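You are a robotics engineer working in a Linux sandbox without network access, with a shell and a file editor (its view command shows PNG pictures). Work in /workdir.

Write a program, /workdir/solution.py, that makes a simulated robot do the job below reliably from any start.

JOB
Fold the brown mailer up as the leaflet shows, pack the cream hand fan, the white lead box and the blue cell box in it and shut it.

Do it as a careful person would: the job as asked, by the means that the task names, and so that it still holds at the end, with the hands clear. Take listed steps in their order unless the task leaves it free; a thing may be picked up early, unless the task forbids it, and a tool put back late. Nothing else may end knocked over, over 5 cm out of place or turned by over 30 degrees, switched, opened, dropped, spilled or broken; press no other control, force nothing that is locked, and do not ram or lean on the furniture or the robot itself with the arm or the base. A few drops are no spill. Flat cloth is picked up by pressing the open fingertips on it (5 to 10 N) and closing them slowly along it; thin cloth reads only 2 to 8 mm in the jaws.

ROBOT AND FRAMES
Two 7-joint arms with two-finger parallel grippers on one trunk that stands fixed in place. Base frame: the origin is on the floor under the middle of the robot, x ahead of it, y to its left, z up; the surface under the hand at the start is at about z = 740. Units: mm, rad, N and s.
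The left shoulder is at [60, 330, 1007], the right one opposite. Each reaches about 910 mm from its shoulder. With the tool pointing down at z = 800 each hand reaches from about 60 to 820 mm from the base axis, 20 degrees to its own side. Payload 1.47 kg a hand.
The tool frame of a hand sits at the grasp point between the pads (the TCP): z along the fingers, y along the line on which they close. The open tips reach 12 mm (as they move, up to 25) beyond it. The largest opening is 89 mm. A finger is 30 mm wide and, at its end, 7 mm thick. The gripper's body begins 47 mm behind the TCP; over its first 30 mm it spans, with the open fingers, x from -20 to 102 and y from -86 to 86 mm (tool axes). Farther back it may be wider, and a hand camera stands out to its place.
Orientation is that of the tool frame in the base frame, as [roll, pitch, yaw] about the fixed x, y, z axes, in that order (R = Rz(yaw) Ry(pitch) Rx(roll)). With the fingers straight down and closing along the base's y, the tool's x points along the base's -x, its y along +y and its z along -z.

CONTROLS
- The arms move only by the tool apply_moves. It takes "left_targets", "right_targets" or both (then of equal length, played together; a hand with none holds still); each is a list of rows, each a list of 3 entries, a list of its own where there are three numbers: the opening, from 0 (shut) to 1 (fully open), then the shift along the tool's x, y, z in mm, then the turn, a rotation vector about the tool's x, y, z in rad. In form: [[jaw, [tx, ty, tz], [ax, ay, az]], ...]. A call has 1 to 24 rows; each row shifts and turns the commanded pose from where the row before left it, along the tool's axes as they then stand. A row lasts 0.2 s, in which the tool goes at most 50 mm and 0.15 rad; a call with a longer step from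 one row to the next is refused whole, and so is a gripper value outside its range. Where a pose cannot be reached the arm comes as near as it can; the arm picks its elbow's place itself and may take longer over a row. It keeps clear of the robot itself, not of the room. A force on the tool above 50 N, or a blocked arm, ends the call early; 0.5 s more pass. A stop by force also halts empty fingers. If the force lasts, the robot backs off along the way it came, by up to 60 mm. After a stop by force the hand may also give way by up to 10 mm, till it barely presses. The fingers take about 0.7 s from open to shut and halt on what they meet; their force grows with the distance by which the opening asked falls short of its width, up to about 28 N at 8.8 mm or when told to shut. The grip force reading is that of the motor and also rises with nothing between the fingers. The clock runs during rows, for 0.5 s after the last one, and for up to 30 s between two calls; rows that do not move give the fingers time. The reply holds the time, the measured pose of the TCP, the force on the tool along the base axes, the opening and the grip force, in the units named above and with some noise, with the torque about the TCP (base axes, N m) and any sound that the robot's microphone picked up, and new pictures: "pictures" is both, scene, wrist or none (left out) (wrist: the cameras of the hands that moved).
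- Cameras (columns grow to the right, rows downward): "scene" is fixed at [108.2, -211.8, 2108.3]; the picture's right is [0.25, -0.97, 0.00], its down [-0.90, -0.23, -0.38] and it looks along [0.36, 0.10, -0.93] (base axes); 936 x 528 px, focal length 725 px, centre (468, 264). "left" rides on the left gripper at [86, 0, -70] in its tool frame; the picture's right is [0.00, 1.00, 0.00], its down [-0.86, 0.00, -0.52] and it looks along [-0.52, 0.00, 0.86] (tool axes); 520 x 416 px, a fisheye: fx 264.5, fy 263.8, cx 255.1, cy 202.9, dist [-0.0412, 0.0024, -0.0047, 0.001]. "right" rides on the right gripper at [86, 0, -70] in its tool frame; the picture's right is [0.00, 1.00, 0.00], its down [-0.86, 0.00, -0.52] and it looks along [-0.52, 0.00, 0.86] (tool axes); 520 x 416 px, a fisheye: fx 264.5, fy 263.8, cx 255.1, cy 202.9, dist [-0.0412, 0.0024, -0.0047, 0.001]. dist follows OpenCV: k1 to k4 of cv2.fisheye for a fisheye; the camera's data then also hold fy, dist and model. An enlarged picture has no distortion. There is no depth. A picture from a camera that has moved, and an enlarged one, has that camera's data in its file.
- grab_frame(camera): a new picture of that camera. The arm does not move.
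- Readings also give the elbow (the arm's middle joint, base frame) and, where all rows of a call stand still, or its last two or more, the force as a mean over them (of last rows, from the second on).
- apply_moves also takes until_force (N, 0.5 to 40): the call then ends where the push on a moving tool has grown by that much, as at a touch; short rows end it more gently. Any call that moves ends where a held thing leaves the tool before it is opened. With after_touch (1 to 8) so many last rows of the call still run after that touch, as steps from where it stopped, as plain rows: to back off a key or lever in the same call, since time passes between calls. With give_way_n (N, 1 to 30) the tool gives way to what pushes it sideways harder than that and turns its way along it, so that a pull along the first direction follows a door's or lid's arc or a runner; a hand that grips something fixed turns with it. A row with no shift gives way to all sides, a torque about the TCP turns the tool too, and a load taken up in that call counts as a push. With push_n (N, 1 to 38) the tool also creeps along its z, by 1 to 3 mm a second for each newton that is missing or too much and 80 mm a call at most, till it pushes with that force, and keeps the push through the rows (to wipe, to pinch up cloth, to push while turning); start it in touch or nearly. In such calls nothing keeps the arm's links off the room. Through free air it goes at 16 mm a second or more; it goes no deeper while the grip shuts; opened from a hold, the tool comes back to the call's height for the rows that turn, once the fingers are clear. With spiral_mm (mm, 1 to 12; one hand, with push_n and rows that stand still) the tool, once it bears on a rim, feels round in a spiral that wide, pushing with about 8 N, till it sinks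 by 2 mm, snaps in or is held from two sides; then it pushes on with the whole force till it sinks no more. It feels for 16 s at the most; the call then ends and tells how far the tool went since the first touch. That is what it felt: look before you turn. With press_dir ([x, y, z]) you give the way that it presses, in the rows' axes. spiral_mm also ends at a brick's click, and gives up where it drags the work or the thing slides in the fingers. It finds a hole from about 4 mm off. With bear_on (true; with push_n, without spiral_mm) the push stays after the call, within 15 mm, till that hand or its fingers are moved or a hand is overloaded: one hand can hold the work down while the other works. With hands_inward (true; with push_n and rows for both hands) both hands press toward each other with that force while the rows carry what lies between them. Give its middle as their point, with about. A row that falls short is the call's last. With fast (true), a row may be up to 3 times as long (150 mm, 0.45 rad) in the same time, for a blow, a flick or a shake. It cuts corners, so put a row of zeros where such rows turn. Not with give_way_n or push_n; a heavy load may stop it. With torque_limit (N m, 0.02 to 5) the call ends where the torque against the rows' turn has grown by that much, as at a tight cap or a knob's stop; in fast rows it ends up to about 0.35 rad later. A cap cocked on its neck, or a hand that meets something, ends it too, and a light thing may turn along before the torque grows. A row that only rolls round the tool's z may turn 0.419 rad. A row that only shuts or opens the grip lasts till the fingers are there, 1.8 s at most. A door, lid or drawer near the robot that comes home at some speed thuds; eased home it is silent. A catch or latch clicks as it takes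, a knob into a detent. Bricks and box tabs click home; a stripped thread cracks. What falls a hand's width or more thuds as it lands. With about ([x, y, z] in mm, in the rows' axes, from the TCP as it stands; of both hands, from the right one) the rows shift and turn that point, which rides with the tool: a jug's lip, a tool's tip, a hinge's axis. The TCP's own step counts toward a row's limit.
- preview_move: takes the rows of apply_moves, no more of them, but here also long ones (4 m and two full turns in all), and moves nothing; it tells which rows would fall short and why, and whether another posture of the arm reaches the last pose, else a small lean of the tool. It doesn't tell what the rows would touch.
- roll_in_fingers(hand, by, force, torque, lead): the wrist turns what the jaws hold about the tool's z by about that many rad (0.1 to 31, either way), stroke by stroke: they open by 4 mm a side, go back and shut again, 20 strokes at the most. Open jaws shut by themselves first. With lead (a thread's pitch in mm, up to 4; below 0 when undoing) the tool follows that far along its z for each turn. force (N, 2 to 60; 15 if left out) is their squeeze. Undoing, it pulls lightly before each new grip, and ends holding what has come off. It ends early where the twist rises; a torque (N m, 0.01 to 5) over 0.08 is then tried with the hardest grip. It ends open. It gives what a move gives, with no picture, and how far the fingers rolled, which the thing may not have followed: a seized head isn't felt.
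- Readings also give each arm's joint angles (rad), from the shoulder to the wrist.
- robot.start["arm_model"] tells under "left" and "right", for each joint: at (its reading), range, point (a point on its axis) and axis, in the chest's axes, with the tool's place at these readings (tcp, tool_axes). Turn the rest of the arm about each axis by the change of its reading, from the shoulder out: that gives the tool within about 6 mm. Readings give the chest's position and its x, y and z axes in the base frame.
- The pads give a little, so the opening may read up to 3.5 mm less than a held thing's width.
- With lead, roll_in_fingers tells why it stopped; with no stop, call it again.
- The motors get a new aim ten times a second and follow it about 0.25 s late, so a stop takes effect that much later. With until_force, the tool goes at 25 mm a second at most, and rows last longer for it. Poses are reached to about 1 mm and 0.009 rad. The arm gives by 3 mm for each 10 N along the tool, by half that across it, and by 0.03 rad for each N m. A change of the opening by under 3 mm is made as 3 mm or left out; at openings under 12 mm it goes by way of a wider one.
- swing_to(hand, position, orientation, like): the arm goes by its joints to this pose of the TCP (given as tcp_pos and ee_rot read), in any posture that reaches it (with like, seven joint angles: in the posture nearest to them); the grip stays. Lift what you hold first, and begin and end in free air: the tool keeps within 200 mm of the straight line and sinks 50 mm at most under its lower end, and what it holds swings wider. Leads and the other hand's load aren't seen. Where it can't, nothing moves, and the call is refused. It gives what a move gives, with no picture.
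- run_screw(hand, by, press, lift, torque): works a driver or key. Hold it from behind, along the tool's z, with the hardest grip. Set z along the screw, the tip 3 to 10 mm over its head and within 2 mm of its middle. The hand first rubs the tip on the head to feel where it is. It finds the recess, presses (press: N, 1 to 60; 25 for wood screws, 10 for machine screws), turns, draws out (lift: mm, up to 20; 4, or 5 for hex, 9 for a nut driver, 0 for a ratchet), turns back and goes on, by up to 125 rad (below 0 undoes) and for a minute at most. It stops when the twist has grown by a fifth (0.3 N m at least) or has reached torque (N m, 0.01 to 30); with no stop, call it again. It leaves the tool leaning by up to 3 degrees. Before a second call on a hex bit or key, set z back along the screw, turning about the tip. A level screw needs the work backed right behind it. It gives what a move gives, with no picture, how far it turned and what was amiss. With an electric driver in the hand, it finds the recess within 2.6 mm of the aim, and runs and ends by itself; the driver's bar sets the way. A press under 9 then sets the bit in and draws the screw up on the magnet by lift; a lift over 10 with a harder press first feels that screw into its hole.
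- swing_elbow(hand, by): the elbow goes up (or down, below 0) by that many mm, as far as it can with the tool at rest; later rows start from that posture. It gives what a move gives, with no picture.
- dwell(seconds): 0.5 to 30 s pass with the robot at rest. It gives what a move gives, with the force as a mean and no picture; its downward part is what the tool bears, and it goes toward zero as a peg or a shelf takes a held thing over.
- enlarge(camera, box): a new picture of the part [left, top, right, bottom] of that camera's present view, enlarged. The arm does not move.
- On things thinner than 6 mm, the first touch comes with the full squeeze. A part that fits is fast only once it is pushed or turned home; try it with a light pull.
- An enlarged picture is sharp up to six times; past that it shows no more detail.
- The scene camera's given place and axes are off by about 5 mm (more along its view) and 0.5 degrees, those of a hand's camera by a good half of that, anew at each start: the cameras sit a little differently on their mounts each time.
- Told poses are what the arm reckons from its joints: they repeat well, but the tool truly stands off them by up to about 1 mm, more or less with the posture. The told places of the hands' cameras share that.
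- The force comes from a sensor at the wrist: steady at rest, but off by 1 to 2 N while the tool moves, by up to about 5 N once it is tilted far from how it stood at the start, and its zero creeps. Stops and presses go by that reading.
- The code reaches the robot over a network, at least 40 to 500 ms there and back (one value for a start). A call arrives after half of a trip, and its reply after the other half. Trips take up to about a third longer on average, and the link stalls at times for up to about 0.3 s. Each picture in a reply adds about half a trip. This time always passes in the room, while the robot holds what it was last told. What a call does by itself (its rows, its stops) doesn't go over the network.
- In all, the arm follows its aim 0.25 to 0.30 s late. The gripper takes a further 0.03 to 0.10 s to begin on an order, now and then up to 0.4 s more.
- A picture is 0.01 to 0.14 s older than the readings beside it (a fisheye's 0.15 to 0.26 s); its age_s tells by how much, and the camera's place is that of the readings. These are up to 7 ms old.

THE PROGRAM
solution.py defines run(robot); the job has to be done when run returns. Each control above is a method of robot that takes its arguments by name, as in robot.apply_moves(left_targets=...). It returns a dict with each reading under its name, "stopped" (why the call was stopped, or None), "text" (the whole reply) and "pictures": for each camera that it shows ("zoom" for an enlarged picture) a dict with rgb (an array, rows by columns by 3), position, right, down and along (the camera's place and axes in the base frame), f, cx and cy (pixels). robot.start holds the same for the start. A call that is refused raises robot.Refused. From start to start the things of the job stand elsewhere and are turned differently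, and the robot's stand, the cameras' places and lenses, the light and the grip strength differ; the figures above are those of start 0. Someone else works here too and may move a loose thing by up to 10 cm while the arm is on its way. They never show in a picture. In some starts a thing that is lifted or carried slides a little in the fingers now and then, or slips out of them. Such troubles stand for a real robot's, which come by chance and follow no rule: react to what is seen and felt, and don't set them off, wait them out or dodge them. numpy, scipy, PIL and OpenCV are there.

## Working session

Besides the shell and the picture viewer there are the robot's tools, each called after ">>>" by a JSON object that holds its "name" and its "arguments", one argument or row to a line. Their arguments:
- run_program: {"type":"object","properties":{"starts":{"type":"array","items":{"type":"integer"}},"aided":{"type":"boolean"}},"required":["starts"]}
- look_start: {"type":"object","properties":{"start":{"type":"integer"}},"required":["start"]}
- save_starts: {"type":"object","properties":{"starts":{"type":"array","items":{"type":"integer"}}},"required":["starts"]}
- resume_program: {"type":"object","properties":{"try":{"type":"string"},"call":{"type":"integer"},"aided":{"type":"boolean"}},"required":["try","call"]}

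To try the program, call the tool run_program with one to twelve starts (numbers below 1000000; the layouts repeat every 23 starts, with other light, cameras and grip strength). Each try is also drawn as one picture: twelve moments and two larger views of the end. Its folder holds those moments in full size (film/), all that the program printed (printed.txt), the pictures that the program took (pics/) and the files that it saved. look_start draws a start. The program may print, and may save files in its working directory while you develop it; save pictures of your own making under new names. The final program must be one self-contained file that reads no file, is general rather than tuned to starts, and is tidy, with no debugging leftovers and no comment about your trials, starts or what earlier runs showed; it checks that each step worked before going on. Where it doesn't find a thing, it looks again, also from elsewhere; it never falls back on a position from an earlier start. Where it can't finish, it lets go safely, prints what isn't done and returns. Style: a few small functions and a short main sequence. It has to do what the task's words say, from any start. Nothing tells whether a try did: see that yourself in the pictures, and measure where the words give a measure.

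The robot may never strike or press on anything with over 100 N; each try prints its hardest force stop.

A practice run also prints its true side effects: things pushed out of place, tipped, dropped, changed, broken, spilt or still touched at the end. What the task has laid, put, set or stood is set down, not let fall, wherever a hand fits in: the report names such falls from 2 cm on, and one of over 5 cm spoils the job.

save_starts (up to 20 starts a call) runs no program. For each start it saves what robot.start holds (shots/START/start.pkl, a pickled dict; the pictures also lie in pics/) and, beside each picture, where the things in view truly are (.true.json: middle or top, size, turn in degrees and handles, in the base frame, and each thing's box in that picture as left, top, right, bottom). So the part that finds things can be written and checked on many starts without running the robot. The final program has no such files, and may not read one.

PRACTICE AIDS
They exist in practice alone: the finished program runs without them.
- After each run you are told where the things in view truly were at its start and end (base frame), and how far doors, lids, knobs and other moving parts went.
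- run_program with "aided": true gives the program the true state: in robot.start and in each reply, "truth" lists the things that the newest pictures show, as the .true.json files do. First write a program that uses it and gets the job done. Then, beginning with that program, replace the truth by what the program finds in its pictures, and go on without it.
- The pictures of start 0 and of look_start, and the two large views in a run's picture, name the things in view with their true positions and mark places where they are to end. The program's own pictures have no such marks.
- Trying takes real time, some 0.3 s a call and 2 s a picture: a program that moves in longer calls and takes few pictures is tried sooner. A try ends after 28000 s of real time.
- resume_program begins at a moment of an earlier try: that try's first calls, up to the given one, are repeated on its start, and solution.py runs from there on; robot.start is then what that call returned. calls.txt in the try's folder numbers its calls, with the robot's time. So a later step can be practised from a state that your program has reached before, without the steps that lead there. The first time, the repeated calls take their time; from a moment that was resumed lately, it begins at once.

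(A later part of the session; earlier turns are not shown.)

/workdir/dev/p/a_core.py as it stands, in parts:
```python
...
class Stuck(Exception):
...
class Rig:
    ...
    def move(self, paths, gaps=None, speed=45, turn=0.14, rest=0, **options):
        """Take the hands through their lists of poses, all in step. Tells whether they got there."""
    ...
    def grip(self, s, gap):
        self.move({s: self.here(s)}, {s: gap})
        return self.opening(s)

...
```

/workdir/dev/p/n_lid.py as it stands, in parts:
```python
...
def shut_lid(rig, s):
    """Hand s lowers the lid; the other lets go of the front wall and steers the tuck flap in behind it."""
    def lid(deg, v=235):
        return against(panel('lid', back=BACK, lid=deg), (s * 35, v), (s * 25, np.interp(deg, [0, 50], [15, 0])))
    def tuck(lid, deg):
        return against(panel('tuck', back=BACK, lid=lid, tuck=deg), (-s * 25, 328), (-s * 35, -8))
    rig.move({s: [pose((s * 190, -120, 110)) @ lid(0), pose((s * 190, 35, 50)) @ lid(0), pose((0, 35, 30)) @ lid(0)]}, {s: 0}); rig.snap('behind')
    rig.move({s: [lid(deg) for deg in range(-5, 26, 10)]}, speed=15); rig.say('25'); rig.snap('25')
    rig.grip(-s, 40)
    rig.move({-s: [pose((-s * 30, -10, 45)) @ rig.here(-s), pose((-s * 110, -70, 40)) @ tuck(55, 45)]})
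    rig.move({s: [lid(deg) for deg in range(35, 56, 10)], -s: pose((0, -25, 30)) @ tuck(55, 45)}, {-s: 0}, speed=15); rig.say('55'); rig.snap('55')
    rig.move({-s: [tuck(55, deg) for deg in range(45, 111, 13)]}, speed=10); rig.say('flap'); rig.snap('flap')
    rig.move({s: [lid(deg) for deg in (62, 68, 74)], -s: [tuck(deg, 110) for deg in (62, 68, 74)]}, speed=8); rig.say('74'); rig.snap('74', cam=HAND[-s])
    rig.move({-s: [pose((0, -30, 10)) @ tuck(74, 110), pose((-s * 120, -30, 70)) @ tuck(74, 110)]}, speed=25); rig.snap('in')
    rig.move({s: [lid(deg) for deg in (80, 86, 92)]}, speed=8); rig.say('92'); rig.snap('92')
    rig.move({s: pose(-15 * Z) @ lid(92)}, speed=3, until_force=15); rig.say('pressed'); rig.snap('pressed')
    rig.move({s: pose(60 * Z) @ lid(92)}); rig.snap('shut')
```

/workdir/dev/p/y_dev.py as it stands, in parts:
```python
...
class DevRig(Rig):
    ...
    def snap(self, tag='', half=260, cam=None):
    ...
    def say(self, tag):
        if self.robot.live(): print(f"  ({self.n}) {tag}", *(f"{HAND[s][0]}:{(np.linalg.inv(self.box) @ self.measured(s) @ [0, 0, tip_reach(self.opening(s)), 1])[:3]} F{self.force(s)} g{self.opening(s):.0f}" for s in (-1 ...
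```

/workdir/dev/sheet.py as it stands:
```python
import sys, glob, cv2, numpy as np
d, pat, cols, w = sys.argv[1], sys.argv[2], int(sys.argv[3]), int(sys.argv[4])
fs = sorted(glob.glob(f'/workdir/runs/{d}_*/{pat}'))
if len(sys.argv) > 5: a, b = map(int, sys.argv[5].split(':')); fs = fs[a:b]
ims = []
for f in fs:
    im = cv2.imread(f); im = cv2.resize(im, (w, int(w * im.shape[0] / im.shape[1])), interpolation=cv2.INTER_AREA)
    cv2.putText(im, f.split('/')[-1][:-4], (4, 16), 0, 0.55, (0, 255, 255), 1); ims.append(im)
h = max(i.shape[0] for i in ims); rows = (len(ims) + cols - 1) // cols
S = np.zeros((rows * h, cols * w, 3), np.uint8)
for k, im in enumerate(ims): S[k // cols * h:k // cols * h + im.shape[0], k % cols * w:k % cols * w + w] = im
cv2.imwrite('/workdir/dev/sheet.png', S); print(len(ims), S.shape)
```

>>> {"name": "resume_program", "arguments": {
  "try": "039_start5",
  "call": 129,
  "aided": true
}}

```text
start 5: the program ran to its end; ended at 398 s after 122 calls; force stops 2, the hardest at 58 N; side effects: none; picture: runs/040_start5/film.png
truly, at the start (base frame, mm): brown mailer middle [514.0, 52.0, 741.0], turned -69.0 degrees; cream hand fan middle [646.0, 377.0, 761.0], turned -78.0 degrees; brown mailer inside top [518.0, 54.0, 743.0], turned -69.0 degrees; white lead box middle [451.0, -251.0, 750.0], turned 117.0 degrees; blue cell box middle [658.0, -346.0, 751.0], turned -169.0 degrees; brown mailer left wall top middle [445.0, 229.0, 741.0], turned to 0.0 degrees (shut 90.0, open 0.0); brown mailer left outer wall middle [458.0, 194.0, 741.0], turned to 0.0 degrees (shut 90.0, open 0.0); brown mailer left inner wall middle [432.0, 263.0, 741.0], turned to 0.0 degrees (shut 90.0, open 0.0); brown mailer left front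 ear middle [358.0, 152.0, 741.0], turned to -0.0 degrees (shut 90.0, open 0.0); brown mailer right front ear middle [467.0, -127.0, 741.0], turned to -0.0 degrees (shut 90.0, open 0.0); brown mailer left back ear middle [561.0, 232.0, 741.0], turned to 0.0 degrees (shut 90.0, open 0.0); brown mailer right wall top middle [583.0, -125.0, 741.0], turned to 0.0 degrees (shut 90.0, open 0.0); brown mailer right inner wall middle [596.0, -159.0, 741.0], turned to 0.0 degrees (shut 90.0, open 0.0); brown mailer right outer wall middle [569.0, -90.0, 741.0], turned to 0.0 degrees (shut 90.0, open 0.0); brown mailer front wall middle [411.0, 12.0, 741.0], turned to 0.0 degrees (shut 90.0, open 0.0); brown mailer back wall middle [617.0, 92.0, 741.0], turned to -0.0 degrees (shut 90.0, open 0.0)
truly, at the end (base frame, mm): brown mailer middle [362.0, 188.0, 741.0], turned -115.0 degrees; cream hand fan middle [373.0, 193.0, 764.0], turned -2.0 degrees; brown mailer inside top [366.0, 186.0, 743.0], turned -115.0 degrees; white lead box middle [433.0, -283.0, 750.0], turned 117.0 degrees; blue cell box middle [447.0, -54.0, 751.0], turned 91.0 degrees; brown mailer right lid wing middle [358.0, 58.0, 886.0], turned to 60.6 degrees (shut 90.0, open 0.0); brown mailer left lid wing middle [464.0, 277.0, 886.0], turned to 49.2 degrees (shut 90.0, open 0.0); brown mailer left wall top middle [411.0, 292.0, 810.0], turned to 89.6 degrees (shut 90.0, open 0.0); brown mailer right wall top middle [313.0, 84.0, 810.0], turned to 86.5 degrees (shut 90.0, open 0.0); brown mailer left outer wall middle [412.0, 295.0, 776.0], turned to 89.6 degrees (shut 90.0, open 0.0); brown mailer left inner wall middle [409.0, 289.0, 776.0], turned to 89.8 degrees (shut 90.0, open 0.0); brown mailer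 right back ear middle [351.0, 66.0, 774.0], turned to 89.7 degrees (shut 90.0, open 0.0); brown mailer right outer wall middle [312.0, 81.0, 776.0], turned to 89.6 degrees (shut 90.0, open 0.0); brown mailer right inner wall middle [315.0, 87.0, 776.0], turned to 92.9 degrees (shut 90.0, open 0.0); brown mailer tuck flap middle [400.0, 170.0, 960.0], turned to 86.6 degrees (shut 90.0, open 0.0); brown mailer lid middle [429.0, 157.0, 884.0], turned to 0.4 degrees (shut 90.0, open 0.0)
truly, parts that move: brown mailer left wall top turns from 90 (shut) to 0 (open) degrees: 0 at the start, 0 to 99 on the way, 89.6 at the end; brown mailer left outer wall turns from 90 (shut) to 0 (open) degrees: 0 at the start, 0 to 90.1 on the way, 89.6 at the end; brown mailer left inner wall turns from 90 (shut) to 0 (open) degrees: 0 at the start, 0 to 107.7 on the way, 89.8 at the end; brown mailer left front ear turns from 90 (shut) to 0 (open) degrees: -0 at the start, -4 to 165.1 on the way, 89.6 at the end; brown mailer right front ear turns from 90 (shut) to 0 (open) degrees: -0 at the start, -5.9 to 165 on the way, 89.6 at the end; brown mailer left back ear turns from 90 (shut) to 0 (open) degrees: 0 at the start, -37.5 to 155.6 on the way, 89.7 at the end; brown mailer right wall top turns from 90 (shut) to 0 (open) degrees: 0 at the start, 0 to 98.3 on the way, 86.5 at the end; brown mailer right inner wall turns from 90 (shut) to 0 (open) degrees: 0 at the start, 0 to 108.1 on the way, 92.9 at the end
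t=330 d=(0,2,1) 1deg t0 lbe=90 liw=90 llw=119 lwt=90 l=-3 rbe=90 riw=93 rlw=61 row=90 rwt=87
[215] wings t=336 d=(-0,2,0) -0deg t0 lfe=90 liw=90 llw=60 low=90 lwt=90 rfe=90 riw=93 rlw=61 row=90 rwt=87
  (222) pinched l:[-69.3 -77.8  44.1] F[ 0.8 -0.1  0.4] g3 r:[ 49.1  89.2 248.8] F[-0.5 -0.8  0.2] g3
  (223) tuck l:[-69.3 -76.4  44.8] F[1.4 2.4 1.4] g3 r:[ 47.8 136.8 202.9] F[-2.  -1.7  3.8] g3
[224] tuck t=354 d=(-0,1,1) -0deg t0 bw=85 fw=90 lbe=90 lfe=90 liw=90 low=90 lwt=90 l=-28 rlw=61 rwt=87 tf=107
[228] tucked t=359 d=(1,-2,1) -0deg t0 bw=91 fw=90 lbe=90 lfe=90 liw=90 llw=60 low=90 lwt=90 l=-4 rlw=61 tf=55
[230] behind t=364 d=(1,-2,1) -0deg t0 bw=91 fw=90 lbe=90 lfe=90 liw=90 llw=60 low=90 lwt=90 l=-4 rlw=61 tf=55
  (231) 25 l:[-69.1 -78.1  44.2] F[ 0.2 -1.9  2.2] g3 r:[ 34.6  61.3 158.7] F[-0.6  1.9  1.4] g0
[232] 25 t=366 d=(2,-3,1) -0deg t0 fw=91 lbe=90 lfe=90 liw=90 llw=60 low=90 lwt=90 l=15 rlw=61 rwt=87 tf=55
  (235) 55 l:[-25.6 -96.9 196. ] F[ 0.5 -0.7  0.5] g0 r:[ 34.7  18.3 136.2] F[-0.5  1.2  2.1] g0
[236] 55 t=374 d=(-4,-58,0) -11deg t0 bw=91 fw=91 llw=60 lwt=90 l=7 rbe=90 riw=93 rlw=61 row=90 rwt=87 tf=57
  (237) flap l:[-26.2 -61.8 140.3] F[-0.1 -6.4 10.1] g0 r:[ 35.5  21.  135.6] F[1.4 4.8 2.6] g0
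[238] flap t=376 d=(-7,-62,1) -13deg t0 bw=91 fw=91 lfe=90 liw=90 llw=60 low=90 lwt=90 l=1 rlw=61 rwt=87 tf=88
  (239) 74 l:[-26.3 -76.6  88.2] F[-1.4 -6.1  5.9] g0 r:[ 33.   10.5 127.9] F[ 8.4 11.3 32.5] g0
[240] 74 t=379 d=(-11,-67,0) -16deg t0 bw=91 fw=91 lbe=90 liw=90 llw=49 low=90 lwt=90 l=4 rlw=61 rwt=86 tf=162
[242] in t=381 d=(-10,-70,0) -14deg t0 bw=91 liw=90 llw=49 low=90 lwt=90 l=6 rbe=90 riw=93 rlw=61 rwt=86 tf=107
SHORT 382.7 stopped in row 4 (right hand): the force on the tool passed its limit at 58 N (the readings are from after the stop); the commanded pose is now the measured one
  (243) 92 l:[-144.5 -107.3  156.4] F[ 0.8 -0.1  0.3] g0 r:[ 31.    6.4 128.7] F[-0.1  0.3  6.7] g0
[244] 92 t=383 d=(-10,-77,0) -12deg t0 bw=91 liw=90 llw=49 low=90 lwt=90 l=4 rbe=90 riw=93 rlw=61 rwt=86 tf=93
  (245) pressed l:[-144.5 -107.5  156.4] F[ 0.4 -0.5  0.4] g0 r:[ 29.2   2.2 128.7] F[1.  0.5 4.9] g0
[246] pressed t=384 d=(-10,-78,0) -12deg t0 bw=91 liw=90 llw=49 low=90 lwt=90 l=5 rbe=90 riw=93 rlw=61 rwt=86 tf=91
[248] shut t=386 d=(-9,-81,1) -11deg t4 bw=91 liw=90 llw=49 low=90 lwt=90 l=4 rbe=90 riw=93 rlw=61 rwt=86 tf=87
[251] end t=398 d=(-9,-81,0) -11deg t0 lbe=90 liw=90 llw=49 low=90 lwt=90 rbe=90 rfe=90 riw=93 rlw=61 row=90 rwt=86
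```

```bash
cd /workdir; W=200 dev/pr 040 | head -64; ls runs/040_start5/pics/*zoom.png | wc -l
```

```text
[129] rolled t=200 d=(0,1,0) -0deg t0 bw=86 fw=91 lbe=80 lfe=85 rbe=90 rfe=90 riw=60 rlw=8 row=90 rwt=98
 (129) l:[-38 -75 43 ] F[-3 -3 14] g3 r:[74 -10 9] F[-1 -0 2] g0
 (130) pushed l:[-23 -75 42] F[20 1 16] g3 r:[115 -13 19] F[-25 -4 -1] g0
[131] pushed t=206 d=(20,-0,1) -3deg t0 bw=86 fw=89 lbe=80 lfe=85 rbe=90 rfe=90 riw=108 rlw=8 row=90 rwt=72
[134] let go t=209 d=(6,2,1) -0deg t0 fw=90 lbe=80 lfe=85 rbe=90 rfe=90 riw=101 rlw=8 row=90 rwt=78
 SOUND 135 heard: click, click
 (135) seated l:[-34 -74 42] F[2 -0 15] g3 r:[113 -9 71] F[-0 -0 2] g0
[136] seated t=211 d=(6,2,0) -0deg t0 fw=90 lbe=80 lfe=85 rbe=90 rfe=90 riw=92 rlw=8 row=90 rwt=87
[140] side t=215 d=(6,2,0) -0deg t0 fw=90 lbe=80 lfe=85 rbe=90 rfe=90 riw=92 rlw=8 row=90 rwt=87
 (144) pinched l:[-305 -9 136] F[0 -1 0] g0 r:[39 -76 40] F[0 0 0] g3
[147] under t=225 d=(3,-0,32) -0deg t15 fw=90 lbe=80 lfe=85 rbe=90 rfe=90 riw=92 row=90 rwt=87
 (149) bear l:[-205 -9 69] F[-0 -0 -0] g0 r:[37 -75 41 ] F[1 -4 14] g3
[150] bear t=228 d=(-1,1,1) -0deg t0 fw=90 lbe=84 lfe=87 liw=5 low=40 lwt=6 rbe=90 rfe=90 riw=92 row=90 rwt=87
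[152] up t=232 d=(-1,1,1) -0deg t0 fw=90 lbe=89 lfe=90 liw=4 low=87 lwt=5 rfe=90 riw=92 row=90 rwt=87
 (152) l:[-133 -10 111] F[-0 -1 0] g0 r:[37 -75 40] F[0 -3 15] g3
[154] rolled t=236 d=(-1,1,0) -0deg t0 bw=88 fw=90 lbe=90 lfe=90 liw=60 low=90 lwt=99 rfe=90 riw=92 row=90 rwt=87
 (154) l:[-75 -9 9] F[1 -0 1] g0 r:[37 -75 40] F[0 -2 15 ] g3
 (155) pushed l:[-114 -13 18] F[25 -3 -1] g0 r:[23 -73 40] F[-21 2 13] g3
[156] pushed t=241 d=(-20,1,1) 3deg t0 bw=88 fw=89 lbe=90 lfe=90 liw=108 low=90 lwt=72 rfe=90 riw=92 row=90 rwt=87
[159] let go t=244 d=(-6,4,1) 1deg t0 fw=89 lbe=90 lfe=90 liw=102 low=90 lwt=77 rfe=90 riw=92 row=90 rwt=87
 SOUND 160 heard: click, click
 (160) seated l:[-112 -9 71] F[0 -0 1] g0 r:[34 -72 39] F[-3 1 15] g3
[161] seated t=246 d=(-6,4,1) 1deg t0 fw=89 lbe=90 lfe=90 liw=92 low=90 lwt=87 rfe=90 riw=92 row=90 rwt=87
[165] side t=250 d=(-5,2,0) -0deg t0 fw=89 lbe=90 lfe=90 liw=93 low=90 lwt=87 rfe=90 riw=93 row=90 rwt=87
 (170) gripped l:[-389 173 8] F[0 -0 0] g36 r:[259 -88 192] F[-0 -0 0] g50
SHORT 264 stopped in row 18 (left hand): the force on the tool passed its limit at 50 N (the readings are from after the stop); the commanded pose is now the measured one
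 (171) over l:[19 14 69 ] F[0 -1 1] g36 r:[259 -88 192] F[0 0 0] g50
[172] over t=264 d=(109,-26,0) -14deg t0 bw=90 fw=89 lbe=90 lfe=90 liw=89 low=90 lwt=90 rlw=8 rwt=87
 (173) down l:[19 15 69] F[0 0 0] g36 r:[259 -88 192] F[0 0 0] g50
[176] packed t=268 d=(109,-25,0) -14deg t0 lbe=90 lfe=90 liw=89 low=90 lwt=90 rfe=90 rlw=8 row=90 rwt=87
 (181) gripped l:[-259 -90 191] F[0 -0 0] g43 r:[344 -12 9] F[-0 -0 0] g0
 (182) over l:[-259 -90 191] F[0 -0 0] g43 r:[51 -44 34] F[0 -0 0] g0
[183] over t=281 d=(-155,-18,0) -15deg t0 fw=89 lfe=90 lwt=90 rbe=90 rfe=90 riw=93 rlw=10 row=90 rwt=87
 (184) down l:[-259 -90 191] F[0 -0 0 ] g43 r:[51 -43 17] F[0 -0 1] g0
[187] packed t=286 d=(-155,-18,0) -15deg t0 fw=89 lfe=90 lwt=90 rbe=90 rfe=90 riw=93 rlw=10 row=90 rwt=87
 (192) gripped l:[-259 -90 191] F[0 -0 0] g43 r:[355 191 10] F[-0 0 1 ] g22
 (193) over l:[-259 -90 191] F[0 -0 0] g43 r:[55 -12 34] F[0 0 -0] g22
[194] over t=298 d=(-155,-18,0) -15deg t0 fw=89 lfe=90 lwt=90 rbe=90 rfe=90 riw=93 rlw=10 row=90 rwt=87
 (195) down l:[-259 -90 191] F[0 -0 0] g43 r:[56 -11 10] F[-0 0 0] g22
[198] packed t=304 d=(-155,-18,0) -15deg t0 fw=89 lfe=90 liw=89 lwt=90 rbe=90 riw=93 rlw=9 row=90 rwt=87
[200] packed t=307 d=(-155,-18,0) -15deg t0 bw=90 fw=89 lbe=90 lfe=90 liw=89 low=90 lwt=90 rwt=87
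[203] astride t=313 d=(0,0,0) -0deg t0 lbe=90 low=90 lwt=90 rbe=90 riw=93 rlw=9 row=90 rwt=87
 (204) pinched l:[-142 85 179 ] F[0 -1 0] g3 r:[142 86 178] F[-0 0 0] g3
 (206) wing l:[-142 86 179] F[3 -0 0] g3 r:[88 54 180] F[-3 -0 0] g3
[207] wing t=320 d=(-0,2,0) -0deg t0 lbe=90 low=90 lwt=90 l=-3 rbe=90 riw=93 rlw=120 row=90 rwt=87
 (210) wing l:[-90 54 181] F[-0 -0 -0] g3 r:[124 55 180] F[1 0 -0] g3
[211] wing t=330 d=(0,2,1) 1deg t0 lbe=90 liw=90 llw=119 lwt=90 l=-3 rbe=90 riw=93 rlw=61 row=90 rwt=87
[215] wings t=336 d=(-0,2,0) -0deg t0 lfe=90 liw=90 llw=60 low=90 lwt=90 rfe=90 riw=93 rlw=61 row=90 rwt=87
 (222) pinched l:[-69 -77 44] F[0 -0 0] g3 r:[49 89 248] F[-0 -0 0] g3
 (223) tuck l:[-69 -76 44] F[1 2 1] g3 r:[47 136 202] F[-2 -1 3] g3
[224] tuck t=354 d=(-0,1,1) -0deg t0 bw=85 fw=90 lbe=90 lfe=90 liw=90 low=90 lwt=90 l=-28 rlw=61 rwt=87 tf=107
[228] tucked t=359 d=(1,-2,1) -0deg t0 bw=91 fw=90 lbe=90 lfe=90 liw=90 llw=60 low=90 lwt=90 l=-4 rlw=61 tf=55
[230] behind t=364 d=(1,-2,1) -0deg t0 bw=91 fw=90 lbe=90 lfe=90 liw=90 llw=60 low=90 lwt=90 l=-4 rlw=61 tf=55
 (231) 25 l:[-69 -78 44] F[0 -1 2] g3 r:[34 61 158] F[-0 1 1] g0
[232] 25 t=366 d=(2,-3,1) -0deg t0 fw=91 lbe=90 lfe=90 liw=90 llw=60 low=90 lwt=90 l=15 rlw=61 rwt=87 tf=55
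 (235) 55 l:[-25 -96 196 ] F[0 -0 0] g0 r:[34 18 136] F[-0 1 2] g0
[236] 55 t=374 d=(-4,-58,0) -11deg t0 bw=91 fw=91 llw=60 lwt=90 l=7 rbe=90 riw=93 rlw=61 row=90 rwt=87 tf=57
 (237) flap l:[-26 -61 140] F[-0 -6 10] g0 r:[35 21 135] F[1 4 2] g0
[238] flap t=376 d=(-7,-62,1) -13deg t0 bw=91 fw=91 lfe=90 liw=90 llw=60 low=90 lwt=90 rlw=61 rwt=87 tf=88
 (239) 74 l:[-26 -76 88] F[-1 -6 5] g0 r:[33 10 127] F[8 11 32] g0
[240] 74 t=379 d=(-11,-67,0) -16deg t0 bw=91 fw=91 lbe=90 liw=90 llw=49 low=90 lwt=90 l=4 rlw=61 rwt=86 tf=162
[242] in t=381 d=(-10,-70,0) -14deg t0 bw=91 liw=90 llw=49 low=90 lwt=90 l=6 rbe=90 riw=93 rlw=61 rwt=86 tf=107
SHORT 382 stopped in row 4 (right hand): the force on the tool passed its limit at 58 N (the readings are from after the stop); the commanded pose is now the measured one
 (243) 92 l:[-144 -107 156] F[0 -0 0] g0 r:[31 6 128] F[-0 0 6] g0
35
```

```bash
cd /workdir; python3 dev/sheet.py 040 'pics/*zoom*.png' 4 480 12:32
```

```text
20 (1350, 1920, 3)
```

View /workdir/dev/sheet.png

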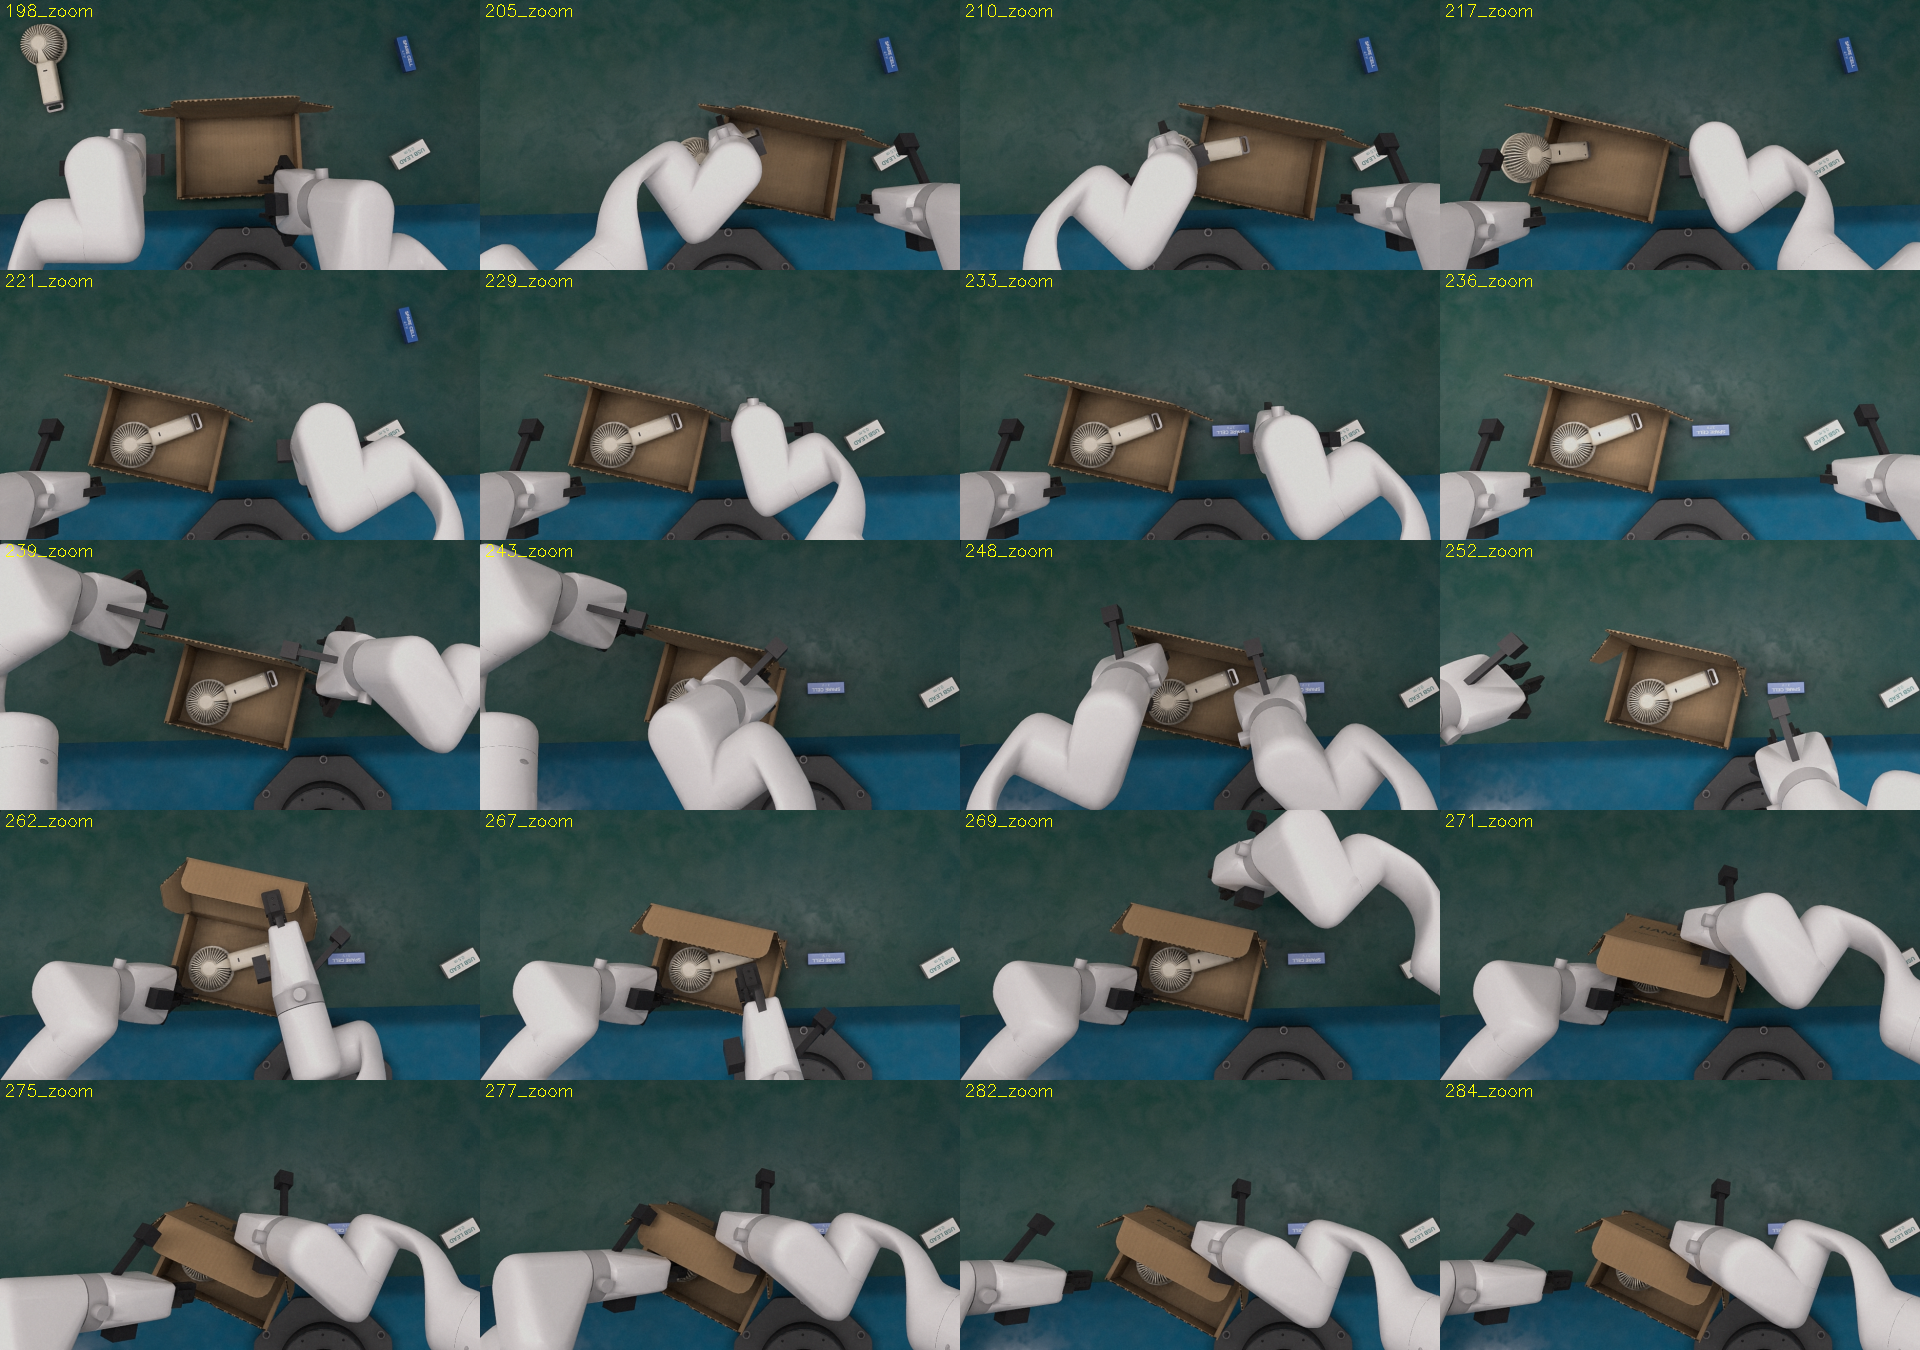

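```bash
cd /workdir; cp -r dev/p dev/old/p040; python3 - <<'E'
p='dev/p/n_lid.py'; s=open(p).read()
a=s.index("    rig.grip(-s, 40)")
s=s[:a]+'''    for deg in range(32, 68, 7):
        rig.move({s: lid(deg)}, speed=8, until_force=10); rig.say(str(deg)); rig.snap(str(deg), half=170)
    rig.snap('w', cam='left'); rig.snap('w', cam='right')
    rig.move({s: lid(10)}, speed=15); rig.snap('back', half=170)
    raise Stuck('test')
'''
open(p,'w').write(s)
E
dev/rp 040 232
```

```text
REPLAY = ('040_start5', 232)
```

>>> {"name": "resume_program", "arguments": {
  "try": "040_start5",
  "call": 232,
  "aided": true
}}

```text
start 5: the program ran to its end; ended at 378 s after 16 calls; force stops 1, the hardest at 50 N; side effects: mailer front is still touched; picture: runs/041_start5/film.png
truly, at the start (base frame, mm): brown mailer middle [514.0, 52.0, 741.0], turned -69.0 degrees; cream hand fan middle [646.0, 377.0, 761.0], turned -78.0 degrees; brown mailer inside top [518.0, 54.0, 743.0], turned -69.0 degrees; white lead box middle [451.0, -251.0, 750.0], turned 117.0 degrees; blue cell box middle [658.0, -346.0, 751.0], turned -169.0 degrees; brown mailer left wall top middle [445.0, 229.0, 741.0], turned to 0.0 degrees (shut 90.0, open 0.0); brown mailer left outer wall middle [458.0, 194.0, 741.0], turned to 0.0 degrees (shut 90.0, open 0.0); brown mailer left inner wall middle [432.0, 263.0, 741.0], turned to 0.0 degrees (shut 90.0, open 0.0); brown mailer left front ear middle [358.0, 152.0, 741.0], turned to -0.0 degrees (shut 90.0, open 0.0); brown mailer right front ear middle [467.0, -127.0, 741.0], turned to -0.0 degrees (shut 90.0, open 0.0); brown mailer left back ear middle [561.0, 232.0, 741.0], turned to 0.0 degrees (shut 90.0, open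 0.0); brown mailer right wall top middle [583.0, -125.0, 741.0], turned to 0.0 degrees (shut 90.0, open 0.0); brown mailer right inner wall middle [596.0, -159.0, 741.0], turned to 0.0 degrees (shut 90.0, open 0.0); brown mailer right outer wall middle [569.0, -90.0, 741.0], turned to 0.0 degrees (shut 90.0, open 0.0); brown mailer front wall middle [411.0, 12.0, 741.0], turned to 0.0 degrees (shut 90.0, open 0.0); brown mailer back wall middle [617.0, 92.0, 741.0], turned to -0.0 degrees (shut 90.0, open 0.0)
truly, at the end (base frame, mm): brown mailer middle [428.0, 160.0, 742.0], turned -106.0 degrees; cream hand fan middle [435.0, 170.0, 764.0], turned 13.0 degrees; white lead box middle [433.0, -283.0, 750.0], turned 117.0 degrees; blue cell box middle [447.0, -54.0, 751.0], turned 91.0 degrees; brown mailer lid middle [488.0, 142.0, 883.0], turned to 9.0 degrees (shut 90.0, open 0.0); brown mailer left wall top middle [461.0, 270.0, 809.0], turned to 94.9 degrees (shut 90.0, open 0.0); brown mailer left inner wall middle [459.0, 267.0, 775.0], turned to 84.5 degrees (shut 90.0, open 0.0); brown mailer front wall middle [355.0, 181.0, 775.0], turned to 91.0 degrees (shut 90.0, open 0.0); brown mailer left outer wall middle [461.0, 274.0, 776.0], turned to 89.6 degrees (shut 90.0, open 0.0); brown mailer tuck flap middle [448.0, 154.0, 970.0], turned to 54.5 degrees (shut 90.0, open 0.0); brown mailer right lid wing middle [432.0, 33.0, 882.0], turned to 58.5 degrees (shut 90.0, open 0.0); brown mailer left lid wing middle [501.0, 264.0, 882.0], turned to 57.8 degrees (shut 90.0, open 0.0); brown mailer back wall middle [501.0, 138.0, 776.0], turned to 91.1 degrees (shut 90.0, open 0.0); brown mailer right wall top middle [395.0, 49.0, 809.0], turned to 94.9 degrees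 (shut 90.0, open 0.0); brown mailer right inner wall middle [396.0, 53.0, 775.0], turned to 84.5 degrees (shut 90.0, open 0.0); brown mailer right outer wall middle [394.0, 46.0, 776.0], turned to 89.6 degrees (shut 90.0, open 0.0)
truly, parts that move: brown mailer left wall top turns from 90 (shut) to 0 (open) degrees: 0 at the start, 0 to 99 on the way, 94.9 at the end; brown mailer left outer wall turns from 90 (shut) to 0 (open) degrees: 0 at the start, 0 to 90.1 on the way, 89.6 at the end; brown mailer left inner wall turns from 90 (shut) to 0 (open) degrees: 0 at the start, 0 to 107.7 on the way, 84.5 at the end; brown mailer left front ear turns from 90 (shut) to 0 (open) degrees: -0 at the start, -0 to 89.7 on the way, 89.7 at the end; brown mailer right front ear turns from 90 (shut) to 0 (open) degrees: -0 at the start, -0 to -0 on the way, -0 at the end; brown mailer left back ear turns from 90 (shut) to 0 (open) degrees: 0 at the start, 0 to 89.7 on the way, 89.7 at the end; brown mailer right wall top turns from 90 (shut) to 0 (open) degrees: 0 at the start, 0 to 98.3 on the way, 94.9 at the end; brown mailer right inner wall turns from 90 (shut) to 0 (open) degrees: 0 at the start, 0 to 108.1 on the way, 84.5 at the end
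   SOUND 135 heard: click, click
   SOUND 160 heard: click, click
SHORT 264.0 stopped in row 18 (left hand): the force on the tool passed its limit at 50 N (the readings are from after the stop); the commanded pose is now the measured one
[232] 25 t=366 d=(2,-3,1) -0deg t0 fw=91 lbe=90 lfe=90 liw=90 llw=60 low=90 lwt=90 l=15 rlw=61 rwt=87 tf=55
  (233) 32 l:[-69.3 -78.4  43.9] F[ 0.1 -3.1  1.7] g3 r:[ 35.   53.3 157.8] F[1.3 4.  3.3] g0
[234] 32 t=368 d=(2,-3,1) -1deg t1 fw=91 lbe=90 lfe=90 liw=90 llw=60 low=90 lwt=90 l=20 rlw=60 rwt=88 tf=55
  (235) 39 l:[-69.4 -78.9  44. ] F[-0.6 -4.5  2.4] g3 r:[ 35.3  45.9 155.8] F[2.  7.  6.1] g0
[236] 39 t=370 d=(2,-4,1) -1deg t1 fw=91 lbe=90 lfe=90 liw=85 llw=59 low=90 lwt=94 l=24 rlw=60 rwt=94 tf=55
  (237) 46 l:[-70.1 -80.9  44.1] F[-0.3 -3.1  1.2] g3 r:[ 36.4  44.4 155.6] F[0.7 2.6 1.8] g0
[238] 46 t=371 d=(2,-8,1) -2deg t0 fw=91 lbe=90 lfe=90 liw=84 llw=59 low=90 lwt=95 l=23 rlw=60 rwt=95 tf=55
  (239) 53 l:[-70.4 -82.2  43.9] F[-0.3 -2.8  1.3] g3 r:[ 36.3  43.4 154.8] F[1.  1.9 1.8] g0
[240] 53 t=373 d=(2,-9,1) -2deg t0 fw=91 lbe=90 lfe=90 liw=84 llw=58 low=90 lwt=95 l=23 rlw=59 rwt=95 tf=55
  (241) 60 l:[-70.6 -83.2  44. ] F[-0.7 -3.1  0.9] g3 r:[ 35.6  41.7 154.1] F[0.8 2.1 1.6] g0
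[242] 60 t=374 d=(3,-11,1) -2deg t0 fw=91 lbe=90 lfe=90 liw=84 llw=58 low=90 lwt=95 l=23 rlw=59 rwt=95 tf=55
  (243) 67 l:[-70.9 -84.2  44.1] F[-0.2 -3.3  0.8] g3 r:[ 36.1  40.7 152.7] F[1.  1.6 1.9] g0
[244] 67 t=376 d=(3,-13,1) -3deg t0 fw=91 lbe=90 lfe=90 liw=84 llw=58 low=90 lwt=95 l=23 rlw=58 rwt=95 tf=55
[245] w t=376 d=(3,-13,1) -3deg t0 fw=91 lbe=90 lfe=90 liw=84 llw=58 low=90 lwt=95 l=23 rlw=58 rwt=95 tf=54
[246] w t=376 d=(3,-13,1) -3deg t0 fw=91 lbe=90 lfe=90 liw=84 llw=58 low=90 lwt=95 l=23 rlw=58 rwt=95 tf=54
[248] back t=378 d=(3,-11,1) -2deg t0 bw=91 fw=91 lbe=90 lfe=90 liw=84 llw=58 low=90 lwt=95 l=9 rlw=58 tf=54
STUCK test
```

```bash
cd /workdir; cat dev/lidsim; cat dev/msim.py; sed -n 1,200p dev/minisim.py
```

```text
#!/bin/bash
export SPOT=${SPOT:-470} NOHOLD=1; B='fw!=90 bw!=87 lbe!=90 rbe!=90 lfe!=90 rfe!=90 low!=90 row!=90 lwt!=85 rwt!=85 liw!=95 riw!=95'
python3 /workdir/dev/msim.py 5 "$1" "$B $2" q 2>&1 | sed -E 's/ (fw|[lr]fe|[lr]be|[lr]ow|[lr]wt|[lr]iw)=[0-9]+//g'
"""msim.py START 'python statements' [preset angles]: plays them on the stand-in"""
import sys, io, contextlib, time; sys.path.insert(0, '/workdir/dev')
from mock import *; import minisim as ms
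from lib0 import between, gap as dist
def play(n, code, preset='', verbose=True, move=None):
    m = load(); m.MOCK = True; m.EDGE = 9999; r = Mock(n); rig = m.DevRig(r); rig.box = rig.true_box()
    import os
    if os.environ.get('SPOT'): rig.box = m.pose((float(os.environ['SPOT']), 0, 740)) @ m.turned(m.Z, -90)
    things = {}
    for x in r.start['truth']:
        if x['name'] in ('cream hand fan', 'white lead box', 'blue cell box'):
            things[x['name'].split()[-2].upper().replace('HAND', 'FAN')] = (np.array(x['centre'], float), Rot.from_euler('z', x['yaw'], degrees=True).as_matrix(), np.array(x['size']) / 2., 0)
    if os.environ.get('SPOT'): things = {k: (np.array([rig.box[0, 3] + 50, 400 if k == 'FAN' else -340, v[0][2]]), *v[1:]) for k, v in things.items()}
    sim = ms.Sim(rig.box, things); out = sys.stdout; st = dict(i=0, T=dict(r.T), g=dict(r.gap), hold=None, on=False)
    for kv in preset.split():
        k, v = kv.split('='); i = ms.NAMES.index(k.rstrip('!')); sim.th[i] = np.radians(float(v)); (sim.top if float(v) > 0 else sim.low)[i] = np.radians((float(v) + 5 * np.sign(float(v))) / 0.56)
        if k.endswith('!'): sim.lock[i] = sim.th[i]
    def flush():
        for key, T, g, q in r.log[st['i']:]:
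            k = int(max(max(dist(st['T'][h], T[h])[0] / 4, dist(st["T"][h], T[h])[1] / (0.006 if st["hold"] and st["hold"][0] == h else 0.03), abs(st['g'][h] - g[h]) / 6 if abs(st['g'][h] - g[h]) else 0) for h in T)) + 1
            for j in range(1, k + 1):
                Tj = {h: between(st['T'][h], T[h], j / k) for h in T}; gj = {h: st['g'][h] + (g[h] - st['g'][h]) * j / k for h in T}
                if st['hold']:
                    h, D = st['hold']; sim.B = Tj[h] @ D
                    if gj[h] > 10: st['hold'] = None; sim.lock.pop(1, None)
                elif not np.allclose(sim.B, B0): sim.B = between(sim.B, B0, 0.3)
                sim.step(key, {h: ms.parts(h, Tj[h], gj[h], q[h]) for h in T}, skip=[(st['hold'][0], 'pad')] if st['hold'] else ())
            for h in T:
                if 'pinch_front' in key and not os.environ.get('NOHOLD') and st['g'][h] > 20 and g[h] < 5: st['hold'] = (h, np.linalg.inv(T[h]) @ sim.B); sim.lock[1] = np.pi / 2
            st['T'], st['g'] = T, g
        st['i'] = len(r.log)
        for key, rep in sim.rep.items():
            rep = {k: v for k, v in rep.items() if not ('pad>' in k and (v < 0 or v < 1.8 and not verbose)) and (verbose or v > -1)}
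            if rep: print('  ', key, ' '.join(f'{k}:{v:.1f}' for k, v in sorted(rep.items(), key=lambda x: -x[1])[:7]), file=out)
        sim.rep = {}
    def snap(tag='', *a, **k): flush(); print(f'[{tag}]', sim.angles(), file=out)
    def swing(s, T, old=rig.swing): flush(); old(s, T); st['T'], st['g'] = dict(r.T), dict(r.gap)
    B0 = rig.box.copy(); rig.snap = snap; rig.say = lambda t: None; rig.swing = swing; rig.true_box = lambda: B0
    s = 1 if rig.box[0, 0] < 0 else -1
    env = dict(vars(m), rig=rig, s=s, sim=sim, ms=ms)
    exec(compile('for h in HAND: rig.swing(h, rest_pose(h)); rig.grip(h, 0)\n' + code, 'solution.py', 'exec'), env); snap('end')
    print(f'start {n} s={s} {r.t:.0f}s', r.bad)
if __name__ == '__main__':
    for n in sys.argv[1].split(','): play(int(n), sys.argv[2], sys.argv[3] if len(sys.argv) > 3 else '', len(sys.argv) <= 4)
"""frictionless quasi-static stand-in: tells which part of which hand meets which panel"""
import numpy as np, cv2
from scipy.spatial.transform import Rotation as Rot
from lib0 import fk, rodr
def mirror(P): return [(-u, v) for u, v in P]
def rect(a, b, c, d): return [(a, c), (b, c), (b, d), (a, d)]
PAN = {'base': (None, None, None, rect(-118.2, 118.2, -76.4, 76.4), 1),
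       'fw': ('base', (0, -76.4), (-1, 0), rect(-115.1, 115.1, -143.5, -76.4), 230),
       'bw': ('base', (0, 76.4), (1, 0), rect(-115.1, 115.1, 76.4, 144.9), 230),
       'lid': ('bw', (0, 144.9), (1, 0), rect(-107.5, 107.5, 144.9, 294), 215),
       'tuck': ('lid', (0, 294), (1, 0), [(-102, 294), (102, 294), (102, 334), (96, 349), (80, 356), (-80, 356), (-96, 349), (-102, 334)], 204)}
for s, n in ((-1, 'l'), (1, 'r')):
    m = lambda P: [(s * u, v) for u, v in P]
    PAN[n + 'fe'] = ('fw', (s * 115.1, 0), (0, -s), m([(115.1, -78), (186, -79), (186, -124), (162, -138), (115.1, -141)]), 63)
    PAN[n + 'be'] = ('bw', (s * 115.1, 0), (0, -s), m([(115.1, 78), (186, 79), (186, 124), (162, 138), (115.1, 141)]), 63)
    PAN[n + 'ow'] = ('base', (s * 118.2, 0), (0, -s), m(rect(118.2, 186.2, -76.4, 76.4)), 152)
    PAN[n + 'wt'] = (n + 'ow', (s * 186.2, 0), (0, -s), m(rect(186.2, 193.1, -73, 73)), 146)
    PAN[n + 'iw'] = (n + 'wt', (s * 193.1, 0), (0, -s), m([(193.1, -73), (259.5, -70), (262, -55), (262, 55), (259.5, 70), (193.1, 73)]), 146)
    PAN[n + 'lw'] = ('lid', (s * 107.5, 0), (0, -s), m([(107.5, 147), (122, 152), (138, 165), (153, 186), (165, 210), (165, 266), (107.5, 287)]), 140)
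NAMES = list(PAN)
def sample(P):
    P = np.array(P, np.float32); out = []
    for a, b in zip(P, np.roll(P, -1, 0)): out += list(np.linspace(a, b, int(np.linalg.norm(b - a) / 3) + 2)[:-1])
    lo, hi = P.min(0), P.max(0)
    out += [(u, v) for u in np.arange(lo[0] + 3, hi[0], 4) for v in np.arange(lo[1] + 3, hi[1], 4) if cv2.pointPolygonTest(P, (float(u), float(v)), True) > 1.5]
    return np.c_[np.array(out), np.full(len(out), 1.4)]
PTS = {n: sample(p[3]) for n, p in PAN.items()}
def chain(n): return [] if n == 'base' else chain(PAN[n][0]) + [NAMES.index(n)]
CH = {n: chain(n) for n in NAMES}
def frames(B, th):
    F = {'base': B}; H = {}
    for i, n in enumerate(NAMES[1:], 1):
        p, c, a = PAN[n][:3]; c = np.array([*c, 1.4]); a = np.array([*a, 0.]); R = rodr(a, th[i])
        T = np.eye(4); T[:3, :3] = R; T[:3, 3] = c - R @ c; F[n] = F[p] @ T
        H[i] = (F[p][:3, :3] @ c + F[p][:3, 3], F[p][:3, :3] @ a)
    return F, H
def bar(a, b, hx, hy, r=0, x=(1, 0, 0)):
    a, b = np.array(a, float), np.array(b, float); L = np.linalg.norm(b - a); z = (b - a) / L
    x = np.array(x, float); x = x - z * (x @ z); x /= np.linalg.norm(x)
    return (a + b) / 2, np.column_stack([x, np.cross(z, x), z]), np.array([hx, hy, L / 2]), r
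def parts(h, T, g, q):
    zt = np.sqrt(55**2 - (g / 2 - 8.9)**2) - 29.8; P = {}
    for s, n in ((1, '+'), (-1, '-')):
        y = s * g / 2
        P['pad' + n] = bar((0, y + s * 3.25, zt - 2), (0, y + s * 3.25, zt - 36), 13.5, 1.25, 2)
        P['fing' + n] = bar((0, y + s * 7, zt - 30), (0, y + s * 7, zt - 46), 11, 4, 2)
        P['link' + n] = bar((0, y + s * 12, zt - 46), (0, y + s * 41, zt - 62), 10, 1, 7)
        P['knuck' + n] = bar((0, y + s * 41, zt - 62), (0, s * 35, -85), 10, 1, 7)
        P['inner' + n] = bar((0, y + s * 9, zt - 46), (0, s * 20, -65), 14, 2, 4)
    P['body'] = bar((0, 0, -52), (0, 0, -85), 18, 45, 5); P['body2'] = bar((0, 0, -90), (0, 0, -125), 25, 38, 10)
    P['block'] = bar((-43, 0, -76), (-43, 0, -112), 14, 16); P['cam'] = bar((88, 0, -64), (88, 0, -98), 17, 14)
    P['stalk'] = bar((75, 0, -92), (35, 0, -130), 6, 6); P['knob'] = bar((0, -52, -142), (0, 52, -142), 0, 0, 12)
    P['flange'] = bar((0, 0, -150), (0, 0, -250), 0, 0, 41)
    out = {k: (T[:3, :3] @ c + T[:3, 3], T[:3, :3] @ R, e, r) for k, (c, R, e, r) in P.items()}
    if q is not None:
        J = fk(h, q)[1]; o = (0.3, 0.5, 0.8)
        out['wrist'] = bar(J[6], J[5], 0, 0, 50, o); out['fore'] = bar(J[5], J[3], 0, 0, 52, o); out['upper'] = bar(J[3], J[1], 0, 0, 62, o)
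    return out
def sdf(part, X):
    c, R, e, r = part; L = (X - c) @ R; Q = np.abs(L) - e; O = np.maximum(Q, 0); d = np.linalg.norm(O, axis=1)
    return d + np.minimum(Q.max(1), 0) - r, L, Q, O
def normal(part, L, Q, O):
    n = O * np.sign(L) if O.any() else np.eye(3)[Q.argmax()] * np.sign(L)
    return part[1] @ n / np.linalg.norm(n)
def surface(part):
    c, R, e, r = part
    if e[0] == 0: return c + np.outer(np.linspace(-1, 1, 9), R[:, 2] * e[2]), r
    return c + (np.array([[i, j, k] for i in (-1, 0, 1) for j in (-1, 0, 1) for k in (-1, 0, 1)]) * e) @ R.T, r
class Sim:
    def __init__(s, B, things):
        s.B = B.copy(); s.th = np.zeros(len(NAMES)); s.top = np.zeros(len(NAMES)); s.low = s.top.copy(); s.things = things; s.rep = {}; s.held = None
        s.My = np.array([PAN[n][4] for n in NAMES]) * 1.25; s.lock = {}
    def rest(s):
        d = np.degrees; return np.radians(np.maximum(0.56 * d(s.top) - 5, 0) + np.minimum(0.56 * d(s.low) + 5, 0))
    def note(s, key, what, val):
        r = s.rep.setdefault(key, {}); r[what] = max(r.get(what, -99), val)
    def step(s, key, hands, skip=()):
        allp = [(h[0] + '.' + k, p) for h, P in hands.items() for k, p in P.items() if (h, k[:3]) not in skip]
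        C = np.array([p[0] for _, p in allp]); RR = np.array([np.linalg.norm(p[2]) + p[3] for _, p in allp])
        F, H = frames(s.B, s.th); near = []
        for n in NAMES:
            X = PTS[n] @ F[n][:3, :3].T + F[n][:3, 3]; lo, hi = X.min(0), X.max(0)
            for j in np.nonzero(np.linalg.norm(np.maximum(0, np.maximum(lo - C, C - hi)), axis=1) < RR + 10)[0]:
                d = sdf(allp[j][1], X)[0]
                if d.min() < 10: near.append((n, j, PTS[n][d < d.min() + 9]))
        for it in range(4):
            rest = s.rest(); k = s.My / np.maximum(np.radians(14), np.maximum(s.top - rest, rest - s.low))
            for i, a in s.lock.items(): rest[i], k[i] = a, 1e5
            g = -np.clip(k * (s.th - rest), -s.My - (k > 9e4) * 1e5, s.My + (k > 9e4) * 1e5); A = np.diag(k + 1); F, H = frames(s.B, s.th); hits = []; cons = []
            def push(n, x, nr, pen):
                J = np.zeros(len(NAMES))
                for i in CH[n]: a, w = H[i][1], x - H[i][0]; J[i] = nr[0] * (a[1] * w[2] - a[2] * w[1]) + nr[1] * (a[2] * w[0] - a[0] * w[2]) + nr[2] * (a[0] * w[1] - a[1] * w[0])
                cons.append((J, pen))
            for n, j, P in near:
                X = P @ F[n][:3, :3].T + F[n][:3, 3]; d, L, Q, O = sdf(allp[j][1], X); i = d.argmin(); hits.append((n, j, 1.4 - d[i]))
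                if d[i] < 9: push(n, X[i], normal(allp[j][1], L[i], Q[i], O[i]), 1.4 - d[i])
            for n in NAMES[1:]:
                X = np.c_[PAN[n][3], np.full(len(PAN[n][3]), 1.4)] @ F[n][:3, :3].T + F[n][:3, 3]; i = X[:, 2].argmin()
                if X[i, 2] < 750 and n[1:] not in ('fe', 'be'): push(n, X[i], np.array([0, 0, 1.]), 741.2 - X[i, 2])
            for i, n in enumerate(NAMES):
                lim = np.radians(91 if n[1:] == 'ow' else 176)
                if s.th[i] > lim - 0.2: cons.append((-50 * np.eye(len(g))[i], 50 * (s.th[i] - lim)))
            Js = np.array([c[0] for c in cons]).reshape(-1, len(g)); pens = np.array([c[1] for c in cons]); dth = np.zeros(len(g))
            g *= min(1, 0.025 / (np.abs(g / np.diag(A)).max() + 1e-9)); act = pens > 0
            for _ in range(8):
                dth = np.linalg.solve(A + 6 * Js[act].T @ Js[act], g + 6 * Js[act].T @ pens[act]); new = pens - Js @ dth > 0
                if (new == act).all(): break
                act = new
            dth *= min(1, 0.15 / (np.abs(dth).max() + 1e-9)); s.th += dth
            if np.abs(dth).max() < 2e-3: break
        s.top = np.maximum(s.top, s.th); s.low = np.minimum(s.low, s.th)
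        for n, j, pen in hits:
            if pen > -5: s.note(key, allp[j][0].rstrip('+-') + '>' + n, pen)
        for name, p in allp:
            X, r = surface(p); pen = 740 + r - X[:, 2].min()
            if pen > -4 and not key.startswith('fold_front'): s.note(key, name.rstrip('+-') + '>TABLE', pen)
            for tn, t in s.things.items():
                if np.linalg.norm(t[0] - p[0]) < 450:
                    pen = r - sdf(t, X)[0].min()
                    if pen > -6: s.note(key, name.rstrip('+-') + '>' + tn, pen)
        for a, p in hands['left'].items():
            X, r = surface(p)
            for b, o in hands['right'].items():
                if np.linalg.norm(p[0] - o[0]) < np.linalg.norm(p[2]) + p[3] + np.linalg.norm(o[2]) + o[3] + 20:
                    pen = r - sdf(o, X)[0].min()
                    if pen > -20: s.note(key, f'L.{a.rstrip("+-")}>R.{b.rstrip("+-")}', pen)
    def angles(s): return ' '.join(f'{n}={np.degrees(a):.0f}' for n, a in zip(NAMES, s.th) if abs(a) > 0.03)
```

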